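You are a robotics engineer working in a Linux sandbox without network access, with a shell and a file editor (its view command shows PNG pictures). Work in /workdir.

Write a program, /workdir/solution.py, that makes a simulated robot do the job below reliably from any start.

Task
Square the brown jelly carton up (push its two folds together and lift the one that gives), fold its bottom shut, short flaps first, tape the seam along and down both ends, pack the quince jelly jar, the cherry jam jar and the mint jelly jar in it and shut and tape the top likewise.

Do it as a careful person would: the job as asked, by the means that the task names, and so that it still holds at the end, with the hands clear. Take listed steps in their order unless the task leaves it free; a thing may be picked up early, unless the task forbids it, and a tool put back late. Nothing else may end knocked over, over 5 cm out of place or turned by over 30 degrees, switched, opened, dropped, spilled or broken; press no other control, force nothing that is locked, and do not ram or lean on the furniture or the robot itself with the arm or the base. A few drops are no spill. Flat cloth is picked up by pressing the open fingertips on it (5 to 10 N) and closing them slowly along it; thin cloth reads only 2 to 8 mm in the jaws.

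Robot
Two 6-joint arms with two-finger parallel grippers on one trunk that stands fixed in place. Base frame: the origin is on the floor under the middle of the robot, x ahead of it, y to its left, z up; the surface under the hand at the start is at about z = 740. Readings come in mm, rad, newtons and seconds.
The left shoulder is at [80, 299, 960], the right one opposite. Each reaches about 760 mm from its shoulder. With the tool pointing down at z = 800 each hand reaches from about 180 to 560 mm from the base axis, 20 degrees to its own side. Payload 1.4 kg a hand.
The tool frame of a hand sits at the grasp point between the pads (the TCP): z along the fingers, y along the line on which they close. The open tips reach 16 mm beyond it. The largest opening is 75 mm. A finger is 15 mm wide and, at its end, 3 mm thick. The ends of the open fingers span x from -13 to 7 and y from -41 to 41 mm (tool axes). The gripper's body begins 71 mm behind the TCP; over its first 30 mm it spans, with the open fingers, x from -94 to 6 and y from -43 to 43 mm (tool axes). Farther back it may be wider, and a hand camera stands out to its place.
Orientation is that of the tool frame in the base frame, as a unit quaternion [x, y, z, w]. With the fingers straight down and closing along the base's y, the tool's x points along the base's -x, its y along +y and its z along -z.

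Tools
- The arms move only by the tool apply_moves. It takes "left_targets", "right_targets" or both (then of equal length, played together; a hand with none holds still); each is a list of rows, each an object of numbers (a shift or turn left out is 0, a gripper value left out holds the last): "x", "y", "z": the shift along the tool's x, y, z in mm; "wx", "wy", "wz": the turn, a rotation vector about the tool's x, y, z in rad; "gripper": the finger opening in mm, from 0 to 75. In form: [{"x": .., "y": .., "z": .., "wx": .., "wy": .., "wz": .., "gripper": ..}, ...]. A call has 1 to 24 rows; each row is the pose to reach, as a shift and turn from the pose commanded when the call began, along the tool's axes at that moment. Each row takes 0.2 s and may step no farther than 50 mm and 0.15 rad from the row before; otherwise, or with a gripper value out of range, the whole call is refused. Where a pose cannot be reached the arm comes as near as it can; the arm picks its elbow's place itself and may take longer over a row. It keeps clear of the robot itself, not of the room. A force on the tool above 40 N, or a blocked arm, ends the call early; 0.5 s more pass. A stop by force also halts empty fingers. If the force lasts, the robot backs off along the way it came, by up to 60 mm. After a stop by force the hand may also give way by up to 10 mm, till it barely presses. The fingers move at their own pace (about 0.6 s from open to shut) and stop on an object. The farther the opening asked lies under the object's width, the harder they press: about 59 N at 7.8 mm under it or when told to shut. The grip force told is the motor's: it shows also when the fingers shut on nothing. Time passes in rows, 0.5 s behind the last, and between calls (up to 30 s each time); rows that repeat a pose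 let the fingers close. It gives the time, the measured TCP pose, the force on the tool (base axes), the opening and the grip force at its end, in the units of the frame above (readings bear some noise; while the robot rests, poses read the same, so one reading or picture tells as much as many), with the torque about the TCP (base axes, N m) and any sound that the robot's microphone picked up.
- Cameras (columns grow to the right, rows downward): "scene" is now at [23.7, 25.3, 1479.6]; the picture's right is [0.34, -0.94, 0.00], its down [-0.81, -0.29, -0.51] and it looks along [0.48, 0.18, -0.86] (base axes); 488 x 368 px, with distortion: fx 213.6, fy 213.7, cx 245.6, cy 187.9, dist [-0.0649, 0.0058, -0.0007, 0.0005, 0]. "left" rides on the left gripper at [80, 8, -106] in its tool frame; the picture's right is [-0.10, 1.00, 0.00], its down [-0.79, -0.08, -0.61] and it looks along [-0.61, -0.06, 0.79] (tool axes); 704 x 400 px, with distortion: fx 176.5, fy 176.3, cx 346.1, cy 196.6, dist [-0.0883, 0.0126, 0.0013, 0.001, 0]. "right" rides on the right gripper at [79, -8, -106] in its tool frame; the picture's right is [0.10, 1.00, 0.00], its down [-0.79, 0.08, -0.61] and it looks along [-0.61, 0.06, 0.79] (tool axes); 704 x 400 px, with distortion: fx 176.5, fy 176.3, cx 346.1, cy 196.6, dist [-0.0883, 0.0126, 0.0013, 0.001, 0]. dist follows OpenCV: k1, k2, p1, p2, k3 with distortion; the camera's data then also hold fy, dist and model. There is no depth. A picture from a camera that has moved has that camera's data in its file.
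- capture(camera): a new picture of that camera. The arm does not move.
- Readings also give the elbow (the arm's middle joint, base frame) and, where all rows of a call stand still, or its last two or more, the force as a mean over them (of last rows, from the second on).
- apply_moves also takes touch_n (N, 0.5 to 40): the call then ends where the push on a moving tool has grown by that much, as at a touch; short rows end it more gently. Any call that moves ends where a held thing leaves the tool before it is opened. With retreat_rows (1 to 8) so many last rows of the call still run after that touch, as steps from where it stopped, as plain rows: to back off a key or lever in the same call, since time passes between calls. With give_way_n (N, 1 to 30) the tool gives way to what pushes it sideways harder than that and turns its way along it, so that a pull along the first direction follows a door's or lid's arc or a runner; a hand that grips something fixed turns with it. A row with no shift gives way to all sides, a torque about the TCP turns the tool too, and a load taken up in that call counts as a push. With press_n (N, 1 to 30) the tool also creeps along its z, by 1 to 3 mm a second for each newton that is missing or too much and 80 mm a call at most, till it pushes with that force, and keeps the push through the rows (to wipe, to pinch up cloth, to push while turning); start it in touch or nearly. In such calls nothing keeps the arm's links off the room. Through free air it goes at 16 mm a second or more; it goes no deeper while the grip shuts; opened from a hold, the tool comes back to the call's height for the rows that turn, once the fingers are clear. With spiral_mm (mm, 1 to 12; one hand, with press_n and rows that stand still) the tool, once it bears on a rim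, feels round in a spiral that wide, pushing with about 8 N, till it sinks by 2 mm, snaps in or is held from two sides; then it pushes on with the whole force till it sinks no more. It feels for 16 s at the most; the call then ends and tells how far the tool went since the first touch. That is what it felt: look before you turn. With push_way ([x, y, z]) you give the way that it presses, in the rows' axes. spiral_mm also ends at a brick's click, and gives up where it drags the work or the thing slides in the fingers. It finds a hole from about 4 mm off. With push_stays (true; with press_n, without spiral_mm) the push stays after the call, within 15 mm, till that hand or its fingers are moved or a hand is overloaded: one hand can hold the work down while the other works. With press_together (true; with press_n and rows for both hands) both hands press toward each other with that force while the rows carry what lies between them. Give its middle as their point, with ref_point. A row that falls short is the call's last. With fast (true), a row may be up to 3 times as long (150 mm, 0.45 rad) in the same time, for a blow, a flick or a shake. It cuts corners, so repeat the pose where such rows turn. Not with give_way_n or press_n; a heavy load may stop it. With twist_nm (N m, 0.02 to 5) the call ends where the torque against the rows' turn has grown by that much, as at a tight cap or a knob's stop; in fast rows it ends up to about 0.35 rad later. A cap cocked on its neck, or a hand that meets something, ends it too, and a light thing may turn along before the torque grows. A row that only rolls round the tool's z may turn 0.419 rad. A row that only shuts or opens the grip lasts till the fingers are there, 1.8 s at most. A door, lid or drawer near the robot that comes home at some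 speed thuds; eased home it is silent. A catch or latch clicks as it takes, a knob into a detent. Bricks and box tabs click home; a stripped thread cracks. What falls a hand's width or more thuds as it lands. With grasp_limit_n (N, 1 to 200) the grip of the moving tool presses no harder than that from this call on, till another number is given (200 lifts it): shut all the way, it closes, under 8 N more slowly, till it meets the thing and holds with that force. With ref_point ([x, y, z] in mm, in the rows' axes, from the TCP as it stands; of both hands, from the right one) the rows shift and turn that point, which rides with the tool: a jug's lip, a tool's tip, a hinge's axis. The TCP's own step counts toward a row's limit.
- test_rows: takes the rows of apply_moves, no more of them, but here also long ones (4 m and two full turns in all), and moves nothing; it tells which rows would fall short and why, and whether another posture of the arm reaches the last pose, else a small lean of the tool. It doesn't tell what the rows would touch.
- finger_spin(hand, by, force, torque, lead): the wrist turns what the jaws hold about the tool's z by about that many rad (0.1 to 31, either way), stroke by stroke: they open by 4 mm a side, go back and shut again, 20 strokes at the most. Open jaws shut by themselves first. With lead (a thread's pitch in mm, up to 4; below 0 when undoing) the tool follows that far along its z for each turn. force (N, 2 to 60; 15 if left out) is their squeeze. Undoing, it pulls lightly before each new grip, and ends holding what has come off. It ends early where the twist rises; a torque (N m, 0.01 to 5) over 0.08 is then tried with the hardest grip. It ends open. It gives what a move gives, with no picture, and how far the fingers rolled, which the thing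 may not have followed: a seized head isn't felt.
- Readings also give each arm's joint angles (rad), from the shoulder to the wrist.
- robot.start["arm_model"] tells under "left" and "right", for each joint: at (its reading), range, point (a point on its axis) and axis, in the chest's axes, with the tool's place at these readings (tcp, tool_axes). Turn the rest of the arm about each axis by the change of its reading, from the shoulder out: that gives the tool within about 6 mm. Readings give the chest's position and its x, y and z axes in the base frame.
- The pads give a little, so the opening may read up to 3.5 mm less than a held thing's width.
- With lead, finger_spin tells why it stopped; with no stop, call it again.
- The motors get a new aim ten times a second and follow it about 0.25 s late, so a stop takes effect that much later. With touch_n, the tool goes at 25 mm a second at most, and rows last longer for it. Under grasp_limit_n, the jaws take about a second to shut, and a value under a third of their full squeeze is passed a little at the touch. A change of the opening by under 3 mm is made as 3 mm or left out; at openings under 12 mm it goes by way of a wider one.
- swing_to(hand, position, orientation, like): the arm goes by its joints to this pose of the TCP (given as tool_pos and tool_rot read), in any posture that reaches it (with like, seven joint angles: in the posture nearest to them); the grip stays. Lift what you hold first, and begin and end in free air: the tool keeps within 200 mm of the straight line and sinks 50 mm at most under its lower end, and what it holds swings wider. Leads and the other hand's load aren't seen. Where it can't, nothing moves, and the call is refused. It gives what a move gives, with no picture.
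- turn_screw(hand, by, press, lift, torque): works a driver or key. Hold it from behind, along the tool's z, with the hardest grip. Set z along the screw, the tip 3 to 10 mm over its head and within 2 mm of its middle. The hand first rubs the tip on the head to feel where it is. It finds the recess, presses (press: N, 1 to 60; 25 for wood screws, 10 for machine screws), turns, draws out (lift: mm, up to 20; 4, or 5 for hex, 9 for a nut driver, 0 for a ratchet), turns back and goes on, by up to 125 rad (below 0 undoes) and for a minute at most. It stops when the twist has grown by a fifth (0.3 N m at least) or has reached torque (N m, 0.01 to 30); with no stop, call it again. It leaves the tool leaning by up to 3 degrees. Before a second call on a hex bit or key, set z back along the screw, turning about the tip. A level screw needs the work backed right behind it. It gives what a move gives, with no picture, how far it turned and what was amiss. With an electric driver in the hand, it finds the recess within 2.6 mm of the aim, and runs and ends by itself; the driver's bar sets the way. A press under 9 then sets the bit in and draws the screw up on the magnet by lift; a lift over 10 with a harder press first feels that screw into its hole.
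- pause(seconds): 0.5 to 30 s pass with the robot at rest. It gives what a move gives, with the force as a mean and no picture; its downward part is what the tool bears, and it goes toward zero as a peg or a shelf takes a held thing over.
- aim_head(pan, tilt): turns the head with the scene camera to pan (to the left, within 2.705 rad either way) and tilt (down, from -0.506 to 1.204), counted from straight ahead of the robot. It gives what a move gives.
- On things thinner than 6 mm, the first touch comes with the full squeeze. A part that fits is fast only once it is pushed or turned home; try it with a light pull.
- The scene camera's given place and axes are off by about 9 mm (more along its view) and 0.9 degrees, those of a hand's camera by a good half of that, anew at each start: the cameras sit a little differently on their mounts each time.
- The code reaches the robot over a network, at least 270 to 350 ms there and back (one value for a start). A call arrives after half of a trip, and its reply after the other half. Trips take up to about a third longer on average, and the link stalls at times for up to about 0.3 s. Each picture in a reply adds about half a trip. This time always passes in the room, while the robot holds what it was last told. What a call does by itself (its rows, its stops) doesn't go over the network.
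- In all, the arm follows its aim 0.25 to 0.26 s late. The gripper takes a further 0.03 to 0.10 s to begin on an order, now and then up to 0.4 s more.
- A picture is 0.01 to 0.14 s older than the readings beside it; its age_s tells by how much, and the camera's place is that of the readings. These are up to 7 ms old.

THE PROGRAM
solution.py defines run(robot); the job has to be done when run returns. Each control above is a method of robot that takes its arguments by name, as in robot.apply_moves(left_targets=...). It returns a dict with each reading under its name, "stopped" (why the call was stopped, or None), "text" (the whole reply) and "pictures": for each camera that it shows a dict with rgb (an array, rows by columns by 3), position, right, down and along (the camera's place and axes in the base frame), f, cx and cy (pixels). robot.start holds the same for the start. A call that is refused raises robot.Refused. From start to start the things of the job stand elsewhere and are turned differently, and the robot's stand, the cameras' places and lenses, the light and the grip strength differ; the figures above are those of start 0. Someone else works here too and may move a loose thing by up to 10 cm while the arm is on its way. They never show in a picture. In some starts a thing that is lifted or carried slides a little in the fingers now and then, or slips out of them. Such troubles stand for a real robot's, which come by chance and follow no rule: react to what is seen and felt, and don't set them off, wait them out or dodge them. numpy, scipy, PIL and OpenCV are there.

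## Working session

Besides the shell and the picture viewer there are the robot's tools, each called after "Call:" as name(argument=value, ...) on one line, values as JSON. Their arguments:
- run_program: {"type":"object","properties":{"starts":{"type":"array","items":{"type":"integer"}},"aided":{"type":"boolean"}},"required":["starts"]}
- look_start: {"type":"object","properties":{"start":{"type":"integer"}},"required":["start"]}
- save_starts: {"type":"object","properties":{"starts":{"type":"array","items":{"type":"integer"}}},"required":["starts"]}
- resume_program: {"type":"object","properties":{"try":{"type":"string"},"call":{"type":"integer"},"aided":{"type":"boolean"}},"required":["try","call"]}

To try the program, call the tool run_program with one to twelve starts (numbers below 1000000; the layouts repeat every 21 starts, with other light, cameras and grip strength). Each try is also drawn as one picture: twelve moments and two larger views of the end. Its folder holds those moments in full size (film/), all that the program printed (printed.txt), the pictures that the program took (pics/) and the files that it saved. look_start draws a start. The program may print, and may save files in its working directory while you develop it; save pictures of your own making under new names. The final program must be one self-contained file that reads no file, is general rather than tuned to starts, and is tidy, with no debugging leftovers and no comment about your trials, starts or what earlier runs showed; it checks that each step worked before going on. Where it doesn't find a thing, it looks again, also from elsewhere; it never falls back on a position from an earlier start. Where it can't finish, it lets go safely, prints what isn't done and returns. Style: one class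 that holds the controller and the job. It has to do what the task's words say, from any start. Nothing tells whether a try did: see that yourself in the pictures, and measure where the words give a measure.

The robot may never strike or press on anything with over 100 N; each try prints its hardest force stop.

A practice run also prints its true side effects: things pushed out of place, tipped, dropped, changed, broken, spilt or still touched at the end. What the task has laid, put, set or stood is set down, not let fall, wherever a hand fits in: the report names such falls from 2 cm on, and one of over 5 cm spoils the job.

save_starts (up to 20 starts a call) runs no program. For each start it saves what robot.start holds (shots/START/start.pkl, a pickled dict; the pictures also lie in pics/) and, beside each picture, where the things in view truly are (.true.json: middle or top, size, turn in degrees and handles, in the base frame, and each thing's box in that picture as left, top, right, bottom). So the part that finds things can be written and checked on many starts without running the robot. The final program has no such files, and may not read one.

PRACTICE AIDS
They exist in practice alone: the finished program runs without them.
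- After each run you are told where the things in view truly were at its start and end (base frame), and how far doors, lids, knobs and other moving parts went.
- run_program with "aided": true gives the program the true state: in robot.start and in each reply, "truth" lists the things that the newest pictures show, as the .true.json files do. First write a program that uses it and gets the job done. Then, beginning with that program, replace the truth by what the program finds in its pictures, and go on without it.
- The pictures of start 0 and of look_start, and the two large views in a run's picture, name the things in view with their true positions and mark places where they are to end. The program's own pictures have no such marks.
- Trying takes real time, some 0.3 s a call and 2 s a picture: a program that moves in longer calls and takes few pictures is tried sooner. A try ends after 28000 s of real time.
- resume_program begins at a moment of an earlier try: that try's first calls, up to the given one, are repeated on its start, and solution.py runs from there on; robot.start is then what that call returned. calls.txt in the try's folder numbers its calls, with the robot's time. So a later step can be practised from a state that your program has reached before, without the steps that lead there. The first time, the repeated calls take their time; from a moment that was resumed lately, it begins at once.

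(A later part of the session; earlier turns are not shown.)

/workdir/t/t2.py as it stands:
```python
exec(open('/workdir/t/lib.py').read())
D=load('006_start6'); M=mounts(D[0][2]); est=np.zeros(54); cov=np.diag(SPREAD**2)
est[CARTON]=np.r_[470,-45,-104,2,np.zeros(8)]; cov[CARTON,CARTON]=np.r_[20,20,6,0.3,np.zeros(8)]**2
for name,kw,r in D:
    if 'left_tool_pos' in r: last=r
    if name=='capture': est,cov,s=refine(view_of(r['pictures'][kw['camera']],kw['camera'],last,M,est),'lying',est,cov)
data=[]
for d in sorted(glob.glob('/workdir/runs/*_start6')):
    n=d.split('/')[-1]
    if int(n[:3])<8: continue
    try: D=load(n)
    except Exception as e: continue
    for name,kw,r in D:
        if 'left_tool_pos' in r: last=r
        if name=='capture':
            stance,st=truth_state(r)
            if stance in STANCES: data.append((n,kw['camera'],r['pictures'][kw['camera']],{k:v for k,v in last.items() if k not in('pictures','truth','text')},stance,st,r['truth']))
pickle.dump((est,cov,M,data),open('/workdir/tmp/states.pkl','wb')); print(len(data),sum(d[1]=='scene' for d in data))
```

```bash
cd /workdir && sed -n '/^== 4/,/^== 6/p' runs/065_start6/log.txt | grep -v "jars\|#.* gun" | cut -c1-190 | head -48; grep -m3 " gun " runs/065_start6/log.txt | cut -c1-60; echo; sed -n '/^== 4/,$p' runs/065_start14/log.txt | grep -v "jars\|#.* gun" | cut -c1-170 | sed -n 1,16p
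```

```text
== 4 make room call 70 t=125 cpu=5
  #70 measure scene 0.95 lying [ 460.5  -50.3 -104.1    2. ] | true [460.1 -47.5 748.2] -103.9 open 2 tilt 0 
  #73 pick right [ 333.8 -269.5  785. ] z [0.0, 0.0, -1.0] | quin[517 249 776] cher[635  -6 776] mint[ 336 -267  776] blue[ 539 -406  769]y10
    width 53.2
  #79 release right [ 240. -260.  785.] width 53.2
  #87 pick left [514.9 241.8 785. ] z [0.0, 0.0, -1.0] | quin[517 249 776] cher[635  -6 776] mint[ 246 -255  776] blue[ 539 -406  769]y10
    width 53.2
  #93 release left [240. 240. 785.] width 53.2
  #100 pick left [637.4  -9.8 794.6] z [0.65, -0.35, -0.67] | quin[248 244 776] cher[635  -6 776] mint[ 246 -255  776]
    width 48.6
  #106 release left [360.  560.  794.6] width 48.3
  #114 measure scene 0.91 lying [ 460.4  -49.4 -103.6    2. ] | true [460.  -47.7 746.5] -104.0 open 2 tilt 0 
  #121 measure scene 0.95 lying [436.8 -35.5 -91.4   2. ] | true [435.9 -32.6 745.8] -91.4 open 2 tilt 1 
  #124 measure scene 0.91 lying [436.2 -34.4 -90.8   2. ] | true [435.9 -32.9 746.5] -91.4 open 2 tilt 0 
  #131 measure scene 0.95 lying [435.  -34.6 -90.7   2. ] | true [434.4 -31.4 745.8] -90.8 open 2 tilt 1 
  #134 measure scene 0.89 lying [435.  -33.3 -90.2   2. ] | true [434.5 -31.9 746.5] -90.9 open 2 tilt 0 
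  #141 measure scene 0.96 lying [434.7 -34.1 -91.4   2. ] | true [434.1 -31.  745.8] -91.4 open 2 tilt 1 
  #144 measure scene 0.88 lying [434.6 -33.3 -91.1   2. ] | true [434.1 -31.5 746.5] -91.4 open 2 tilt 0 
  #151 measure scene 0.96 lying [433.  -33.1 -91.4   2. ] | true [431.8 -29.8 745.8] -91.5 open 2 tilt 1 
  #154 measure scene 0.91 lying [432.5 -32.1 -91.    2. ] | true [431.7 -30.2 746.5] -91.4 open 2 tilt 0 
  #161 measure scene 0.96 lying [430.7 -32.  -91.2   2. ] | true [429.7 -28.6 745.8] -91.0 open 2 tilt 1 
  #164 measure scene 0.91 lying [430.3 -30.8 -90.7   2. ] | true [429.9 -29.1 746.5] -91.1 open 2 tilt 0 
  #171 measure scene 0.97 lying [429.7 -31.4 -90.6   2. ] | true [428.8 -28.3 745.8] -90.6 open 2 tilt 1 
  #174 measure scene 0.89 lying [429.4 -30.5 -90.3   2. ] | true [428.9 -28.6 746.5] -90.6 open 2 tilt 0 
TROUBLE #178 the flat carton does not slide to its place ['slide:1349']
  #182 measure scene 0.96 lying [429.7 -31.4 -91.8   2. ] | true [428.4 -28.3 745.8] -91.8 open 2 tilt 1 
  #185 measure scene 0.91 lying [429.4 -30.4 -91.4   2. ] | true [428.6 -28.6 746.5] -91.8 open 2 tilt 0 
  #192 measure scene 0.96 lying [429.4 -31.2 -92.1   2. ] | true [428.3 -28.5 745.8] -92.2 open 2 tilt 1 
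== 5 lay the tape gun ready call 192 t=354 cpu=13
  #203 pick right [ 490.6 -431.4  764. ] z [0.0, 0.0, -1.0] | quin[248 244 776] cher[357 558 776] mint[ 246 -255  776] blue[ 539 -406  769]y10
    width 26.2
  #209 release right [ 425.4 -560.2  764. ] width 21.3
== 6 calibrate there call 214 t=386 cpu=15
== 2 find the jars and the tape gun call 60 t=114 cpu=4
  #70 gun [ 536.3 -405.2  769. ] 11 0.9999999999999999 | qui
== 3 find a place for the tape gun call 70 t=125 cpu=5

== 4 make room call 74 t=129 cpu=6
  #74 measure scene 0.48 lying [ 360.2   18.4 -180.5    2. ] | true [335.5   6.3 746.3] -157.0 open 90 tilt 46 
  #74 measure scene 0.48 lying [ 360.2   18.4 -180.5    2. ] | true [335.5   6.3 746.3] -157.0 open 90 tilt 46 
  #76 measure left 0.82 lying [ 336.3   13.5 -179.2    2. ] | true [332.7   7.7 755.9] -173.7 open 90 tilt 35 
  #79 pick left [382.8 249.8 785. ] z [0.0, -0.0, -1.0] | quin[594 201 776] cher[392 242 776] mint[ 393 -243  776] blue[ 539 -406  769]y10
    width 53.3
  #85 release left [240. 260. 785.] width 53.3
  #93 pick right [ 386.8 -254.4  785. ] z [0.0, 0.0, -1.0] | quin[594 201 776] cher[251 254 776] mint[ 393 -243  776] blue[ 539 -406  769]y10
    width 53.3
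  #99 release right [ 240. -260.  785.] width 53.3
  #106 measure scene 0.59 lying [ 360.3   21.7 -180.5    2. ] | true [335.3   6.5 747. ] -179.4 open 2 tilt 0 
TROUBLE #106 the carton has moved ['slide:1343', 'approach:1366', 'confirm:1094']
  #109 measure scene 0.48 lying [ 360.1   18.8 -180.7    2. ] | true [335.5   6.4 746.3] -179.5 open 90 tilt 42 
  #109 measure scene 0.48 lying [ 360.1   18.8 -180.7    2. ] | true [335.5   6.4 746.3] -179.5 open 90 tilt 42 
  #111 measure left 0.82 lying [ 337.9   13.7 -179.1    2. ] | true [335.5   6.4 746.3] -179.5 open 90 tilt 42 
  #113 measure scene 0.62 lying [ 360.3   21.  -180.5    2. ] | true [335.3   6.5 747. ] -179.4 open 2 tilt 0 
```

```bash
cd /workdir && sed -n '/^== 7/,$p' runs/065_start6/log.txt | grep -v "jars\|#.* gun" | cut -c1-210 | head -42
```

```text
== 7 open the carton call 268 t=487 cpu=19
  #269 measure scene 0.96 lying [426.9 -32.  -92.1   2. ] | true [428.6 -28.5 748.2] -92.1 open 2 tilt 0 
  #271 measure scene 0.96 lying [426.8 -32.  -92.1   2. ] | true [428.6 -28.5 748.2] -92.1 open 2 tilt 0 
    #272 l [435. 184. 792.] lag [1. 2. 2.] true [428.4 -28.8 747.5] -92.0 open 2 tilt 0 
    #273 r [ 419. -248.  799.] lag [-1. -2.  1.] true [428.4 -28.8 747.5] -92.0 open 2 tilt 0 
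  #274 measure scene 0.95 lying [426.7 -32.1 -92.    2. ] | true [428.4 -28.8 747.5] -92.0 open 2 tilt 0 
    #275 l [435. 184. 752.] lag [1. 1. 3.] r [ 419. -248.  758.] lag [-1. -2.  1.] true [428.4 -28.8 747.5] -92.0 open 2 tilt 0 
    #276 l [434. 166. 752.] lag [ 0. -2.  1.] r [ 420. -230.  757.] lag [-5.  6.  1.] true [427.  -28.  750.2] -92.5 open 2 tilt 1 
    #277 l [434. 166. 752.] lag [-3. -8. -0.] r [ 423. -132.  884.] lag [-2.  4.  6.] true [418.6  -4.6 847.2] -92.7 open 2 tilt 33 
    #278 l [434. 166. 752.] lag [-4. -6.  1.] r [ 420. -213.  814.] lag [-1. -2. -0.] true [419.  -29.9 785.3] -92.1 open 2 tilt 12 
    #279 l [435. 197. 808.] lag [-1. -1. -0.] r [ 419. -244.  870.] lag [-3.  1. -1.] true [417.3 -33.4 747.5] -92.6 open 2 tilt 0 
    #280 l [ 280.  430. 1000.] lag [ 4. -1.  0.] true [417.3 -33.4 747.5] -92.6 open 2 tilt 0 
    #281 r [ 280. -430. 1000.] lag [ 3.  1. -0.] true [417.4 -32.9 748.2] -92.7 open 2 tilt 0 
  #282 measure scene 0.96 lying [414.  -35.9 -92.8   4.2] | true [417.4 -32.9 748.2] -92.7 open 2 tilt 0 
TROUBLE #282 the carton stays flat ['pop_open:1410']
    #283 l [ 280.  430. 1000.] lag [ 4. -1. -0.] r [ 280. -430. 1000.] lag [ 3.  1. -0.] true [417.4 -32.9 748.2] -92.7 open 2 tilt 0 
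  #284 measure scene 0.97 lying [415.7 -36.6 -92.6   2. ] | true [417.4 -32.9 748.2] -92.7 open 2 tilt 0 
  #284 measure scene 0.97 lying [415.7 -36.6 -92.6   2. ] | true [417.4 -32.9 748.2] -92.7 open 2 tilt 0 
    #285 l [426. 179. 792.] lag [4. 2. 5.] true [417.3 -33.4 747.5] -92.6 open 2 tilt 0 
    #286 r [ 406. -253.  799.] lag [-3. -1.  2.] true [417.3 -33.4 747.5] -92.6 open 2 tilt 0 
  #287 measure scene 0.97 lying [415.7 -36.7 -92.6   2. ] | true [417.3 -33.4 747.5] -92.6 open 2 tilt 0 
    #288 l [426. 179. 752.] lag [0. 2. 4.] r [ 406. -253.  758.] lag [-2. -0.  2.] true [417.3 -33.4 747.5] -92.6 open 2 tilt 0 
    #289 l [425. 161. 752.] lag [ 0. -0.  1.] r [ 407. -235.  757.] lag [-3.  5.  3.] true [417.5 -31.  747.5] -92.4 open 2 tilt 0 
    #290 l [425. 161. 752.] lag [-0. -1.  0.] r [ 411. -136.  884.] lag [-1.  2. 11.] true [420.5  16.7 815.1] -92.0 open 70 tilt 0 
    #291 l [425. 161. 752.] lag [-1.  0. -0.] r [ 407. -218.  814.] lag [-4. -1.  4.] true [419.2 -25.1 776.9] -92.1 open 25 tilt 1 
    #292 l [426. 192. 808.] lag [-1. -1. -2.] r [ 406. -248.  870.] lag [ 0.  1. -2.] true [419.2 -26.4 774.1] -92.1 open 23 tilt 0 
    #293 l [ 280.  430. 1000.] lag [ 3. -1.  1.] true [419.2 -26.4 774.1] -92.1 open 23 tilt 0 
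    #294 r [ 280. -430. 1000.] lag [ 3.  2. -2.] true [419.2 -26.4 774.9] -92.1 open 23 tilt 0 
  #295 measure scene 0.92 lying [419.4 -30.1 -92.4  23.1] | true [419.4 -26.3 774.6] -92.1 open 23 tilt 1 
TROUBLE #295 the carton stays flat ['pop_open:1410']
    #296 l [ 280.  430. 1000.] lag [ 4. -0.  0.] r [ 280. -430. 1000.] lag [ 3.  2. -2.] true [419.4 -26.3 774.6] -92.1 open 23 tilt 1 
  #297 measure scene 0.93 lying [419.8 -30.3 -92.4  22.3] | true [419.4 -26.3 774.6] -92.1 open 23 tilt 1 
    #298 l [429. 180. 792.] lag [-0.  1.  5.] true [419.2 -26.4 773.6] -92.1 open 23 tilt 0 
    #299 r [ 411. -240.  857.] lag [-1. -3. -1.] true [419.2 -26.4 773.6] -92.1 open 23 tilt 0 
  #300 measure scene 0.93 lying [420.1 -30.5 -92.4  21.9] | true [419.2 -26.4 773.6] -92.1 open 23 tilt 0 
    #301 l [429. 180. 752.] lag [-1.  0.  3.] r [ 411. -240.  816.] lag [ 1. -2.  3.] true [419.2 -26.4 773.6] -92.1 open 23 tilt 0 
    #302 l [428. 162. 752.] lag [ 1. -1.  2.] r [ 412. -224.  809.] lag [-0. 11. 15.] true [418.9 -21.9 779.9] -92.1 open 28 tilt 0 
    #303 l [428. 162. 752.] lag [ -6. -11.   0.] r [ 415. -136.  884.] lag [-2.  5.  1.] true [411.4  -1.9 838.7] -91.4 open 42 tilt 16 fb=1
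    #304 l [428. 162. 752.] lag [-5. -6.  0.] r [ 412. -217.  814.] lag [1. 1. 2.] true [410.2 -30.2 781.5] -91.4 open 30 tilt 0 fb=1
    #305 l [429. 193. 808.] lag [-0. -3. -1.] r [ 411. -248.  870.] lag [-1.  1. -2.] true [409.3 -34.4 773.1] -91.7 open 22 tilt 0 fb=1
    #306 l [ 280.  430. 1000.] lag [ 4. -0.  1.] true [409.3 -34.4 773.1] -91.7 open 22 tilt 0 fb=1
    #307 r [ 280. -430. 1000.] lag [ 3.  1. -1.] true [409.4 -34.4 773.9] -91.8 open 22 tilt 1 
```

```bash
cd /workdir && grep -n "def " dev/t2.py | head -40; grep -ln "def pop\|def square" dev/*.py
```

```text
2:def BETA(a): return min(18,np.degrees(np.arcsin(min(1,.225/abs(np.cos(np.radians(a)))))))
3:def tip_over(c,x0,z0,zt,x1,z1,half=80,a0=-50,F=8,by=90,g=40):
11:def jar_R(az,th):
15:def pack(c,h,jar,o,d,x,y,th):
31:def jars(c): return [(k[:4],v['centre'],v.get('tilt')) for k,v in c.truth.items() if 'jar' in k]
32:def top_shorts(c,o,X):
33:    def w(h,a,out=0,F=3,ln=None,r=55):
36:    def go(*W): both(c,*W); c.log(brief(c),[(p.round(),f.round(1)) for p,f in(tip_now(c,h) for h in HANDS)])
45:def top_longs(c,o,d,hz=50.5):
47:    def near(a,F=0,out=0,r=34,side=0):
50:    def rep(*a): c.log(*a,brief(c),*[x for p,f in(tip_now(c,h) for h in HANDS) for x in(p.round(),f.round(1))])
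63:    def spread(g,roll,F,both_=0,ln=50):
```

```bash
cd /workdir && sed -n '/^== 7/,/^== 9/p' runs/065_start0/log.txt | grep -v "jars\|#.* gun\|280.  430\|280. -430\|measure" | cut -c1-170 | awk 'NR<6 || NR>16' | tail -48;  sed -n '/^== 8/,$p' runs/065_start1/log.txt | grep -v "jars\|#.* gun\|280.  430\|280. -430" | cut -c1-170 | head -14
```

```text
    #262 l [421. 117. 815.] lag [-2.  1.  0.] true [424.  -18.1 746.8] -90.0 open 2 tilt 0 
    #263 r [ 423. -153.  815.] lag [-1.  0.  0.] true [424.  -18.1 746.8] -90.0 open 2 tilt 0 
    #265 l [421. 117. 777.] lag [ 0. -1.  3.] r [ 423. -153.  777.] lag [-2.  0.  2.] true [424.  -18.1 746.8] -90.0 open 2 tilt 0 
    #266 l [421. 117. 765.] lag [ 2. -1.  6.] r [ 423. -153.  765.] lag [-1.  0.  6.] true [423.8 -18.  746.9] -89.9 open 2 tilt 1 
    #267 l [416. 107. 765.] lag [6. 9. 3.] r [ 414. -163.  765.] lag [9. 9. 7.] true [424.1 -18.  746.8] -89.8 open 2 tilt 0 
    #268 l [416. 107. 815.] lag [ 1.  4. -2.] r [ 414. -163.  815.] lag [-2.  3. -3.] true [423.  -19.1 746.8] -90.0 open 2 tilt 0 
    #272 l [422. 198. 792.] lag [ 1. -0.  4.] true [423.  -19.1 746.8] -90.0 open 2 tilt 0 
    #273 r [ 427. -235.  799.] lag [-1. -1.  1.] true [423.  -19.1 746.8] -90.0 open 2 tilt 0 
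    #275 l [422. 198. 752.] lag [-0.  1.  2.] r [ 427. -235.  758.] lag [-1. -0.  2.] true [423.  -19.1 746.8] -90.0 open 2 tilt 0 
    #276 l [422. 180. 752.] lag [-0. -1.  2.] r [ 427. -217.  757.] lag [-3.  8.  2.] true [421.7 -17.9 750. ] -90.4 open 2 tilt 1 
    #277 l [422. 180. 752.] lag [ -4. -11.   2.] r [ 426. -118.  884.] lag [-0.  4.  7.] true [413.5   1.7 846.6] -88.2 open 2 tilt 33 
    #278 l [422. 180. 752.] lag [-4. -8.  2.] r [ 426. -200.  814.] lag [-1.  1. -2.] true [412. -22. 785.] -88.9 open 2 tilt 12 
    #279 l [422. 210. 808.] lag [-2. -3. -2.] r [ 427. -231.  870.] lag [-2.  3. -4.] true [411.6 -25.3 746.8] -89.1 open 2 tilt 0 
TROUBLE #282 the carton stays flat ['pop_open:1410']
    #285 l [408. 191. 792.] lag [-0.  2.  1.] true [411.6 -25.3 746.8] -89.1 open 2 tilt 0 
    #286 r [ 419. -241.  799.] lag [-0. -2. -1.] true [411.6 -25.3 746.8] -89.1 open 2 tilt 0 
    #288 l [408. 191. 752.] lag [-3.  1.  1.] r [ 419. -241.  758.] lag [-0. -1.  2.] true [411.6 -25.3 746.8] -89.1 open 2 tilt 0 
    #289 l [409. 173. 752.] lag [-1.  2.  3.] r [ 418. -223.  757.] lag [-2.  6.  1.] true [411.6 -21.1 746.8] -89.0 open 2 tilt 1 
    #290 l [409. 173. 752.] lag [-0. -0.  2.] r [ 416. -125.  884.] lag [-1.  2. 12.] true [412.2  24.7 814. ] -88.1 open 69 tilt 0 
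    #291 l [409. 173. 752.] lag [-1. -1.  2.] r [ 418. -206.  814.] lag [2. 1. 3.] true [413.5 -16.4 775.2] -88.1 open 24 tilt 0 
    #292 l [408. 204. 808.] lag [-1. -1. -1.] r [ 418. -237.  870.] lag [-1.  1. -2.] true [413.5 -17.4 772.8] -88.2 open 22 tilt 0 
TROUBLE #295 the carton stays flat ['pop_open:1410']
    #298 l [409. 193. 792.] lag [0. 1. 2.] true [413.5 -17.4 772.8] -88.2 open 22 tilt 0 
    #299 r [ 424. -226.  859.] lag [ 1. -3. -0.] true [413.5 -17.4 772.8] -88.2 open 22 tilt 0 
    #301 l [409. 193. 752.] lag [-3.  1.  2.] r [ 424. -227.  817.] lag [ 1. -1.  2.] true [413.5 -17.4 772.8] -88.2 open 22 tilt 0 
    #302 l [410. 175. 752.] lag [-0.  0.  2.] r [ 424. -210.  810.] lag [-2. 12. 15.] true [413.7 -11.9 779.7] -87.9 open 28 tilt 0 
    #303 l [410. 175. 752.] lag [ -4. -10.   1.] r [ 421. -123.  884.] lag [-2.  5.  2.] true [363.3  11.3 833.3] -87.0 open 56 tilt 11 fb=1
    #304 l [410. 175. 752.] lag [-4. -9.  2.] r [ 423. -204.  814.] lag [1. 2. 1.] true [366.7 -22.3 785.3] -86.4 open 33 tilt 0 fb=1
    #305 l [409. 206. 808.] lag [-0. -4. -0.] r [ 425. -235.  870.] lag [ 1.  1. -2.] true [366.7 -22.3 785.3] -86.4 open 33 tilt 0 fb=1
== 8 square it up call 308 t=571 cpu=26
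    #309 l [357. 189. 787.] lag [ 1. -1.  2.] true [366.7 -22.3 785.3] -86.4 open 33 tilt 0 fb=1
    #310 r [ 385. -233.  839.] lag [-1. -1.  2.] true [366.7 -22.3 785.3] -86.4 open 33 tilt 0 fb=1
    #312 l [359. 168. 752.] lag [-0.  1.  0.] r [ 381. -180.  824.] lag [-2. -1. -2.] true [366.5 -19.4 781.7] -86.4 open 30 tilt 0 fb=1
    #313 r [372. -34. 897.] lag [-0.  3.  3.] true [365.6  67.  817.8] -86.7 open 104 tilt 1 fb=1
    #314 l [346. 359. 827.] lag [-2. -0. -3.] true [365.4  67.1 816.3] -86.7 open 103 tilt 0 fb=1
    #315 r [366.  50. 842.] lag [  1. -10.  24.] true [363.  101.1 796.1] -86.5 open 135 tilt 0 fb=1 lb=1
    #316 r [ 377. -122.  933.] lag [ 1. -1. -4.] true [364.6  16.4 817.5] -86.8 open 79 tilt 0 fb=1 lb=1
TROUBLE #319 the carton springs back ['square_up:1442']
    #326 l [325. 240. 985.] lag [-1.  1. -0.] true [364.6  15.2 817.6] -86.9 open 79 tilt 0 fb=1 lb=1
    #330 l [407. 304. 901.] lag [ 1. -1.  2.] true [364.6  15.2 817.4] -86.9 open 79 tilt 0 fb=1 lb=1
    #335 l [358. 177. 787.] lag [-1.  2. -0.] true [364.6  15.2 817.6] -86.9 open 79 tilt 0 fb=1 lb=1
    #336 r [ 379. -158.  930.] lag [ 2. -1.  2.] true [364.6  15.2 817.6] -86.9 open 79 tilt 0 fb=1 lb=1
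    #338 l [360. 156. 752.] lag [1. 1. 0.] r [ 376. -115.  895.] lag [ 1. -1.  4.] true [364.6  15.2 817.6] -86.9 open 79 tilt 0 fb=1 lb=1
    #339 r [372. -47. 897.] lag [-1.  4. -0.] true [362.7  51.2 815.6] -86.9 open 106 tilt 0 fb=1 lb=1
    #340 l [348. 347. 827.] lag [-1. -2. -3.] true [362.7  51.2 815.6] -86.9 open 106 tilt 0 fb=1 lb=1
    #341 r [367.  44. 834.] lag [ 3. -6. 32.] true [363.2  98.2 796.6] -86.9 open 135 tilt 0 fb=1 lb=1
    #342 r [ 378. -134.  933.] lag [-1.  2. -4.] true [362.5   8.9 818.6] -87.7 open 85 tilt 0 fb=1 lb=1
== 9 turn it bottom up call 345 t=643 cpu=29
== 8 square it up call 255 t=475 cpu=19
  #255 measure scene 0.96 lying [423.7 -82.7 -86.3  26.4] | true [421.  -81.6 780.9] -85.7 open 25 tilt 3 
    #256 l [410. 133. 787.] lag [1. 1. 2.] true [421.9 -82.7 776.3] -86.2 open 25 tilt 0 
  LIMIT -0.04 right 3 [ 438.5 -288.9  827.2]
    #257 r [ 437. -290.  822.] lag [ 6. -4. -5.] true [421.9 -82.7 776.3] -86.2 open 25 tilt 0 
  #258 measure scene 0.94 lying [423.6 -82.6 -86.3  26.2] | true [421.9 -82.7 776.3] -86.2 open 25 tilt 0 
    #259 l [411. 112. 752.] lag [1. 0. 3.] r [ 434. -237.  809.] lag [-3. -2. -2.] true [421.9 -80.8 775.6] -86.3 open 25 tilt 0 
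    #260 r [424. -91. 897.] lag [ 37. -55.  39.] true [441.9 -20.4 841.4] -80.4 open 37 tilt 19 
    #261 l [399. 303. 827.] lag [-1. -3. -3.] true [410.3  58.6 823.1] -79.5 open 8 tilt 23 fb=-1
    #262 r [419.  -6. 842.] lag [ 8. 35. 32.] true [406.6 178.2 809.6] -79.7 open 2 tilt 20 
   !! #263 apply_moves stopped in row 7 (right hand): the held thing left the tool; the commanded pose is now the measured one ['stopped in row 7 (right hand): the held t
TROUBLE #263 stopped in row 7 (right hand): the held thing left the tool; the commanded pose is now the measured one ['square_up:1436', 'follow:848', 'move:845', 'play:18
    #264 l [399. 300. 824.] lag [-0. -0. -0.] r [ 430. -133.  892.] lag [-0. -0.  0.] true [409.6  45.8 750. ] -81.9 open 4 tilt 1 
  #269 measure scene 0.96 lying [412.   45.5 -82.    5.9] | true [409.4  45.7 740. ] -82.1 open 4 tilt 6 
```

```bash
cd /workdir && wc -l src/* && cat src/a_geometry.py && cat src/c_ways.py
```

```text
  279 src/a_geometry.py
  370 src/b_vision.py
   81 src/c_ways.py
  472 src/d_job.py
  561 src/e_steps.py
 1763 total
"""Square up a flat carton, shut and tape its bottom, pack three jars in it, shut and tape its top.

Lengths are in mm, forces in N; joint angles are in rad and all other angles in degrees. The arms are soft, so
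forces are made by commanding beyond the contact. Arms and cameras are calibrated on the carton's outline.
"""
from collections import namedtuple
from itertools import product
from types import SimpleNamespace

import cv2
import numpy as np
from scipy.optimize import least_squares, linear_sum_assignment
from scipy.sparse.csgraph import dijkstra
from scipy.spatial.transform import Rotation

EX, EY, UP = np.eye(3)
NONE = np.zeros(3)
TABLE = 740.0
HANDS = ('left', 'right')
SIDE = {'left': 1, 'right': -1}
OTHER = {'left': 'right', 'right': 'left'}


# ---------------------------------------------------------------- geometry

def vec(*parts):
    return np.array(parts, float)


def dot(a, b):
    return (a * b).sum(-1)


def norm(v):
    return np.sqrt(dot(v, v))


def unit(v):
    return v / np.maximum(norm(v), 1e-9)[..., None]


def cross(a, b):
    return a[..., [1, 2, 0]] * b[..., [2, 0, 1]] - a[..., [2, 0, 1]] * b[..., [1, 2, 0]]


def sin(deg):
    return np.sin(np.radians(deg))


def cos(deg):
    return np.cos(np.radians(deg))


def wrap(deg, period=360):
    return (deg + period / 2) % period - period / 2


def heading(deg):
    return np.stack([cos(deg), sin(deg), 0 * deg], -1)


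def bearing(v):
    return np.degrees(np.arctan2(v[..., 1], v[..., 0]))


def level(p, z):
    """The point at height z above or below p."""
    return vec(p[0], p[1], z)


def lean(toward, deg):
    """A downward direction that leans toward a level one."""
    return toward * sin(deg) - UP * cos(deg)


def rodrigues(rad):
    return Rotation.from_rotvec(rad).as_matrix()


def turn(axis, deg):
    return rodrigues(axis * np.radians(deg))


def rotvec(R):
    return Rotation.from_matrix(R).as_rotvec()


def frame(z, y):
    """Tool axes with the fingers along z, closing as nearly along y as can be."""
    y = unit(y - z * dot(y, z))
    return np.column_stack([cross(y, z), y, z])


def angle_between(R, S):
    return np.arccos(np.clip(((R * S).sum((-1, -2)) - 1) / 2, -1, 1))


def carried(R, local):
    return (R @ local[..., None])[..., 0]


# ---------------------------------------------------------------- arms

LOWER = vec(-2.583, -1.536, 0.035, -1.536, 0.035, -2.059)
UPPER = vec(3.019, 2.059, 3.054, 1.536, 3.107, 2.059)
UPPER_ARM, FOREARM, CRANK, WRIST = 264.0, np.hypot(245, 60), np.arctan2(60, 245), 74.0
STIFFNESS = vec(80, 80, 80, 10, 10, 10)                     # N m / rad, of the motors
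GIVE = np.radians([0.06, 0.05, 0.045, 0.2, 0.3, 0.15])      # rad / N m, unseen by the motors
PLAY = np.radians([0, 0, 0, 0.15, 0.15, 0.15])
LINK_MASS = (1.4, 1.0, 0.45, 0.4, 0.7)
FOOT = {hand: vec(60, 300 * SIDE[hand], 900) for hand in HANDS}
TIP = vec(0, 0, 15)

# A pose of the TCP, the opening, and the force that the hand is to exert at a point given in its own axes.
Way = namedtuple('Way', 'p R grip force point', defaults=(None, NONE, TIP))


def chain(hand, q):
    """TCP, tool axes, and a point on and the direction of each joint's axis."""
    s = SIDE[hand]
    out = heading(np.degrees(-s * q[..., 0]))
    across = cross(UP, out)

    def along(pitch):
        return np.sin(pitch)[..., None] * out + np.cos(pitch)[..., None] * UP

    shoulder = FOOT[hand] + 60.1 * UP + 20 * out
    elbow = shoulder + UPPER_ARM * along(q[..., 1])
    knuckle = elbow + FOREARM * along(q[..., 1] + q[..., 2] - CRANK)
    link = along(q[..., 1:4].sum(-1))
    wrist = knuckle + WRIST * link
    yaw, roll = s * (q[..., 4:5] - np.pi / 2), -s * q[..., 5:6]
    z = link * np.cos(yaw) + across * np.sin(yaw)
    x0 = cross(across, link)
    x = x0 * np.cos(roll) + cross(z, x0) * np.sin(roll)
    points = np.stack([FOOT[hand] + 0 * out, shoulder, elbow, knuckle, wrist, wrist], -2)
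    axes = np.stack([0 * out - s * UP, across, across, across, -s * x0, -s * z], -2)
    return wrist + 166.2 * z + 44.2 * x, np.stack([x, cross(z, x), z], -1), points, axes


def solve(hand, p, R):
    """Joint angles for a TCP pose, and their least margin to a limit (negative when out of reach)."""
    s, x, z = SIDE[hand], R[..., 0], R[..., 2]
    wrist = p - 166.2 * z - 44.2 * x - FOOT[hand] - 60.1 * UP
    out = heading(bearing(wrist))
    across = cross(UP, out)
    pitch = np.arctan2(dot(z, out), z[..., 2]) % (2 * np.pi)
    a, b = dot(wrist, out) - 20 - WRIST * np.sin(pitch), wrist[..., 2] - WRIST * np.cos(pitch)
    bend = np.arccos(np.clip((a * a + b * b - UPPER_ARM ** 2 - FOREARM ** 2) / (2 * UPPER_ARM * FOREARM), -1, 1))
    lift = np.arctan2(a, b) - np.arctan2(FOREARM * np.sin(bend), UPPER_ARM + FOREARM * np.cos(bend))
    x0 = np.cos(pitch)[..., None] * out - np.sin(pitch)[..., None] * UP
    q = np.stack([-s * np.radians(bearing(wrist)), lift, bend + CRANK, pitch - lift - bend - CRANK,
                  np.pi / 2 + s * np.arcsin(np.clip(dot(z, across), -1, 1)),
                  -s * np.arctan2(dot(x, cross(z, x0)), dot(x, x0))], -1)
    stretch = (UPPER_ARM + FOREARM - np.hypot(a, b)) / 100
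    return q, np.minimum(np.minimum(q - LOWER, UPPER - q).min(-1), np.where(stretch < 0, stretch, bend))


def torques(hand, q, loads, own_weight=False):
    """Joint torques of forces on the hand, given as (point in tool axes, force)."""
    p, R, points, axes = chain(hand, q)
    pulls = [(6, p + carried(R, point), force) for point, force in loads]
    if own_weight:
        middles = [(points[..., k, :] + points[..., k + 1, :]) / 2 for k in range(1, 5)]
        middles.append(points[..., 5, :] + 70 * R[..., 2])
        pulls += [(k + 2, at, -9.81 * mass * UP) for k, (at, mass) in enumerate(zip(middles, LINK_MASS))]
    return sum((np.arange(6) < n) * dot(axes, cross(at[..., None, :] - points, force[..., None, :]))
               for n, at, force in pulls) / 1000


def sag(hand, q, loads):
    torque = torques(hand, q, loads, own_weight=True)
    return GIVE * torque + PLAY * np.tanh(torque / 0.05)


def true_chain(hand, errors, q, loads=()):
    """Like chain, for the real arm: errors holds its joint offsets and its foot's shift and turn."""
    p, R, points, axes = chain(hand, q + errors[:6] + sag(hand, q, loads))
    tilt, foot = rodrigues(errors[9:12]), FOOT[hand]
    shift = foot + errors[6:9]
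    return (p - foot) @ tilt.T + shift, tilt @ R, (points - foot) @ tilt.T + shift, axes @ tilt.T


def true_solve(hand, errors, p, R, loads=()):
    """The joint readings at which the real arm has this pose, and their margin."""
    tilt, foot = rodrigues(errors[9:12]), FOOT[hand]
    q, margin = solve(hand, (p - foot - errors[6:9]) @ tilt + foot, tilt.T @ R)
    read = q - errors[:6] - sag(hand, q, loads)
    return read, np.minimum(np.minimum(read - LOWER, UPPER - read).min(-1), margin + 0.05 * (margin > 0))


def arm_balls(links, opening, held=()):
    """Centres and radii of balls that cover the hand, what it holds and the arm."""
    p, R, points, _ = links
    gap = opening / 2
    local = [(-3, s * gap, 7, 10) for s in (1, -1)] + [(-13, s * gap, -16, 20) for s in (1, -1)]
    local += [(-28, s * gap * 0.6, -44, 34) for s in (1, -1)] + [(-12, s * (gap * 0.8 + 6), -62, 22) for s in (1, -1)]
    local += [(-44, 0, -88, 60), (-44, 0, -130, 45), (40, 0, -104, 16), (80, 0, -106, 24), *held]
    local = np.array(local, float)
    joints = [(4, 4, 0, 50), (3, 3, 0, 55), (2, 3, 0.66, 50), (2, 3, 0.33, 55), (2, 2, 0, 65), (1, 2, 0.66, 50),
              (1, 2, 0.33, 50), (1, 1, 0, 60)]
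    limbs = np.stack([(1 - k) * points[..., a, :] + k * points[..., b, :] for a, b, k, _ in joints], -2)
    centres = np.concatenate([p[..., None, :] + carried(R[..., None, :, :], local[:, :3]), limbs], -2)
    return centres, np.r_[local[:, 3], [joint[3] for joint in joints]]


# ---------------------------------------------------------------- the carton

HALF_LENGTH, HALF_WIDTH = 111.5, 76.5       # to the walls' middles
LONG_HINGE, SHORT_HINGE, FLAP = 50.5, 46.75, 76.0
# Its own axes (along the long walls, toward the upper flaps, across) in each stance, and its middle's height.
STANCES = {'lying': (np.eye(3), None), 'stilted': (turn(EX, 90), TABLE + 126.3),
           'upright': (turn(EX, 90), TABLE + 52.2), 'on end': (turn(EY, 90), TABLE + 113)}
# Its state: x, y, heading, angle between the walls, four lower and four upper flaps (long, short, long, short).
WALL_ANGLE, LOWER_FLAPS, UPPER_FLAPS = 3, slice(4, 8), slice(8, 12)
FLAT, TOP_LAYER = 2, [2, 3, 6, 7, 10, 11]   # the walls' angle, and the panels that show, while it lies flat


def carton_middle(stance, state):
    return level(state, STANCES[stance][1] or TABLE + 3.8 + 75 * sin(state[WALL_ANGLE]))


def carton_panels(stance, state):
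    """Four walls, four lower and four upper flaps, each as a corner and two edges of its middle surface."""
    slant = vec(cos(state[WALL_ANGLE]), 0, sin(state[WALL_ANGLE]))
    edges = np.array([220 * EX, 150 * slant, -220 * EX, -150 * slant])
    corners = np.cumsum(edges, 0) - edges - 110 * EX - 75 * slant
    run, hinge = unit(edges), np.tile([LONG_HINGE, SHORT_HINGE], 2)[:, None] * EY
    inward = cross(run, EY)
    panels = [np.stack([corners - 1.5 * inward - hinge, edges, 2 * hinge], 1)]
    for s, angle in ((-1, state[LOWER_FLAPS, None]), (1, state[UPPER_FLAPS, None])):
        way, outer = s * EY * cos(angle) + inward * sin(angle), s * EY * sin(angle) - inward * cos(angle)
        root = corners + s * hinge + 3 * run + 1.5 * (outer - s * EY * sin(angle))
        panels.append(np.stack([root, edges - 6 * run, FLAP * way], 1))
    panels = np.concatenate(panels) @ (turn(UP, state[2]) @ STANCES[stance][0]).T
    panels[:, 0] += carton_middle(stance, state)
    return panels


def panel_corners(panels):
    return panels[:, None, 0] + vec([0, 0], [1, 0], [1, 1], [0, 1]) @ panels[:, 1:]


def hits(panels, eye, rays):
    """How far along each ray, in its own lengths, each panel lies."""
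    corner, a, b = panels.transpose(1, 0, 2)
    normal = cross(a, b)
    with np.errstate(all='ignore'):
        t = dot(corner - eye, normal) / (rays @ normal.T)
        u, v = ((dot(eye - corner, e) + t * (rays @ e.T)) / dot(e, e) for e in (a, b))
    return np.where((t > 0) & (u >= 0) & (u <= 1) & (v >= 0) & (v <= 1), t, np.inf)


def panel_distance(panels, points):
    offset = points[..., None, :] - panels[:, 0]
    for edge in (panels[:, 1], panels[:, 2]):
        offset = offset - np.clip(dot(offset, edge) / dot(edge, edge), 0, 1)[..., None] * edge
    return norm(offset).min(-1)


# Points round every panel: its number, the place on it, and the outward direction, both in its two edges.
RIM = np.array([(k, *place, *outward) for k in range(12) for side in (0, 1)
                for count, flip in ((15 if k % 2 else 22, 1), (9, -1)) for t in (np.arange(count) + 0.5) / count
                for place, outward in [((t, side)[::flip], (0, 2 * side - 1)[::flip])]])


# ---------------------------------------------------------------- jars and tape gun

JAR_TOP, LID_RADIUS, JAR_WEIGHT = TABLE + 72, 25.5, 2.5
# The gun's own axes: x from the handle to the head, y toward the roll, z along the roll's axle.
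GUN_HEIGHT, GUN_WEIGHT = TABLE + 29, 4.7
HANDLE, HUB, ROLLER, GUN_BALANCE = vec(-90, -17.5, 0), vec(35, 9, 24), vec(141.5, -50.5, 0), vec(14, 3, 0)
GUN_BALLS = vec(*[(35 + 26 * cos(a), 9 + 26 * sin(a), 0, 30) for a in range(0, 360, 60)], (100, -25, 0, 30),
                (135, -45, 0, 28), (-25, 8, 0, 28), *[(x, -17.5, 0, 20) for x in (-50, -80, -110, -138)])


def lying_axes(yaw, side=1):
    """Axes of the gun as it lies on either side."""
    return turn(UP, yaw) * [1, side, side]


# ---------------------------------------------------------------- ways of the hands

def fingertip(tip, R, grip=0, force=NONE):
    return Way(tip - 16 * R[:, 2], R, grip, force)


def leaning(toward, slope):
    """Tool axes that lean toward a level direction, with the camera behind and the jaws side by side."""
    return frame(lean(toward, slope), cross(UP, toward))


def edgewise(toward, slope, camera):
    """Tool axes that lean toward a level direction, with the camera beside and one jaw over the other."""
    return frame(lean(toward, slope), cross(lean(toward, slope), camera))


def backed(way, up, back=0):
    """The way raised and drawn back along the fingers, without its force."""
    return way._replace(p=way.p + up * UP - back * way.R[:, 2], force=NONE)


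def raised(ways, up, back=0):
    return {hand: backed(way, up, back) for hand, way in ways.items()}


def between(start, end, share):
    """The pose and the forces on the hand part of the way from one way to another."""
    R = start.R @ rodrigues(share * rotvec(start.R.T @ end.R))
    forces = [(start.point, (share - 1) * start.force), (end.point, -share * end.force)]
    return start.p + share * (end.p - start.p), R, forces


def row_count(hand, start, end):
    """How many rows a straight move of the joints needs."""
    p, R = chain(hand, np.linspace(start, end, 13))[:2]
    return max(1, int(np.ceil(12 * max(norm(np.diff(p, axis=0)).max() / 45, angle_between(R[1:], R[:-1]).max() / 0.135))))


def clamp(middle, inward, reach, roll, tilt, grip, force=0):
    """Both hands pointing at each other across the carton, rolled about that line and tilted off it."""
    down, ways = turn(inward, -roll) @ -UP, {}
    for hand in HANDS:
        push = SIDE[hand] * inward
        z = push * cos(tilt) + down * sin(tilt)
        ways[hand] = fingertip(middle - reach * push, frame(z, cross(z, down)), grip, force * push)
    return ways


def hinged(hinge, inward, angle, radius, out=0):
    """A fingertip's place on the outside of a flap, the direction up the flap, and that out of it."""
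    along, outward = UP * cos(angle) + inward * sin(angle), UP * sin(angle) - inward * cos(angle)
    return hinge + radius * along + (3.5 + out) * outward, along, outward


def gun_grip(place, slope, camera_ahead):
    """A hold on the handle, in the gun's own axes."""
    return Way(vec(place, HANDLE[1], -5), frame(lean(EX, slope), -EY if camera_ahead else EY), 60)


def on_gun(at, axes, grip):
    return grip._replace(p=at + axes @ grip.p, R=axes @ grip.R)


def rolling_axes(along, tilt):
    """Axes of the gun when it stands on its roller, tilted toward the way that it goes."""
    x, y = lean(-along, tilt), UP * sin(tilt) - along * cos(tilt)
    return np.column_stack([x, y, cross(x, y)])


def jar_balls(at):
    return vec(*[(*at[:2], TABLE + height, 34) for height in (20, 52)])


def gun_balls(at, axes):
    return np.c_[at + GUN_BALLS[:, :3] @ axes.T, GUN_BALLS[:, 3]]


def ball_distance(balls, points):
    return (norm(points[..., None, :] - balls[:, :3]) - balls[:, 3]).min(-1)
```

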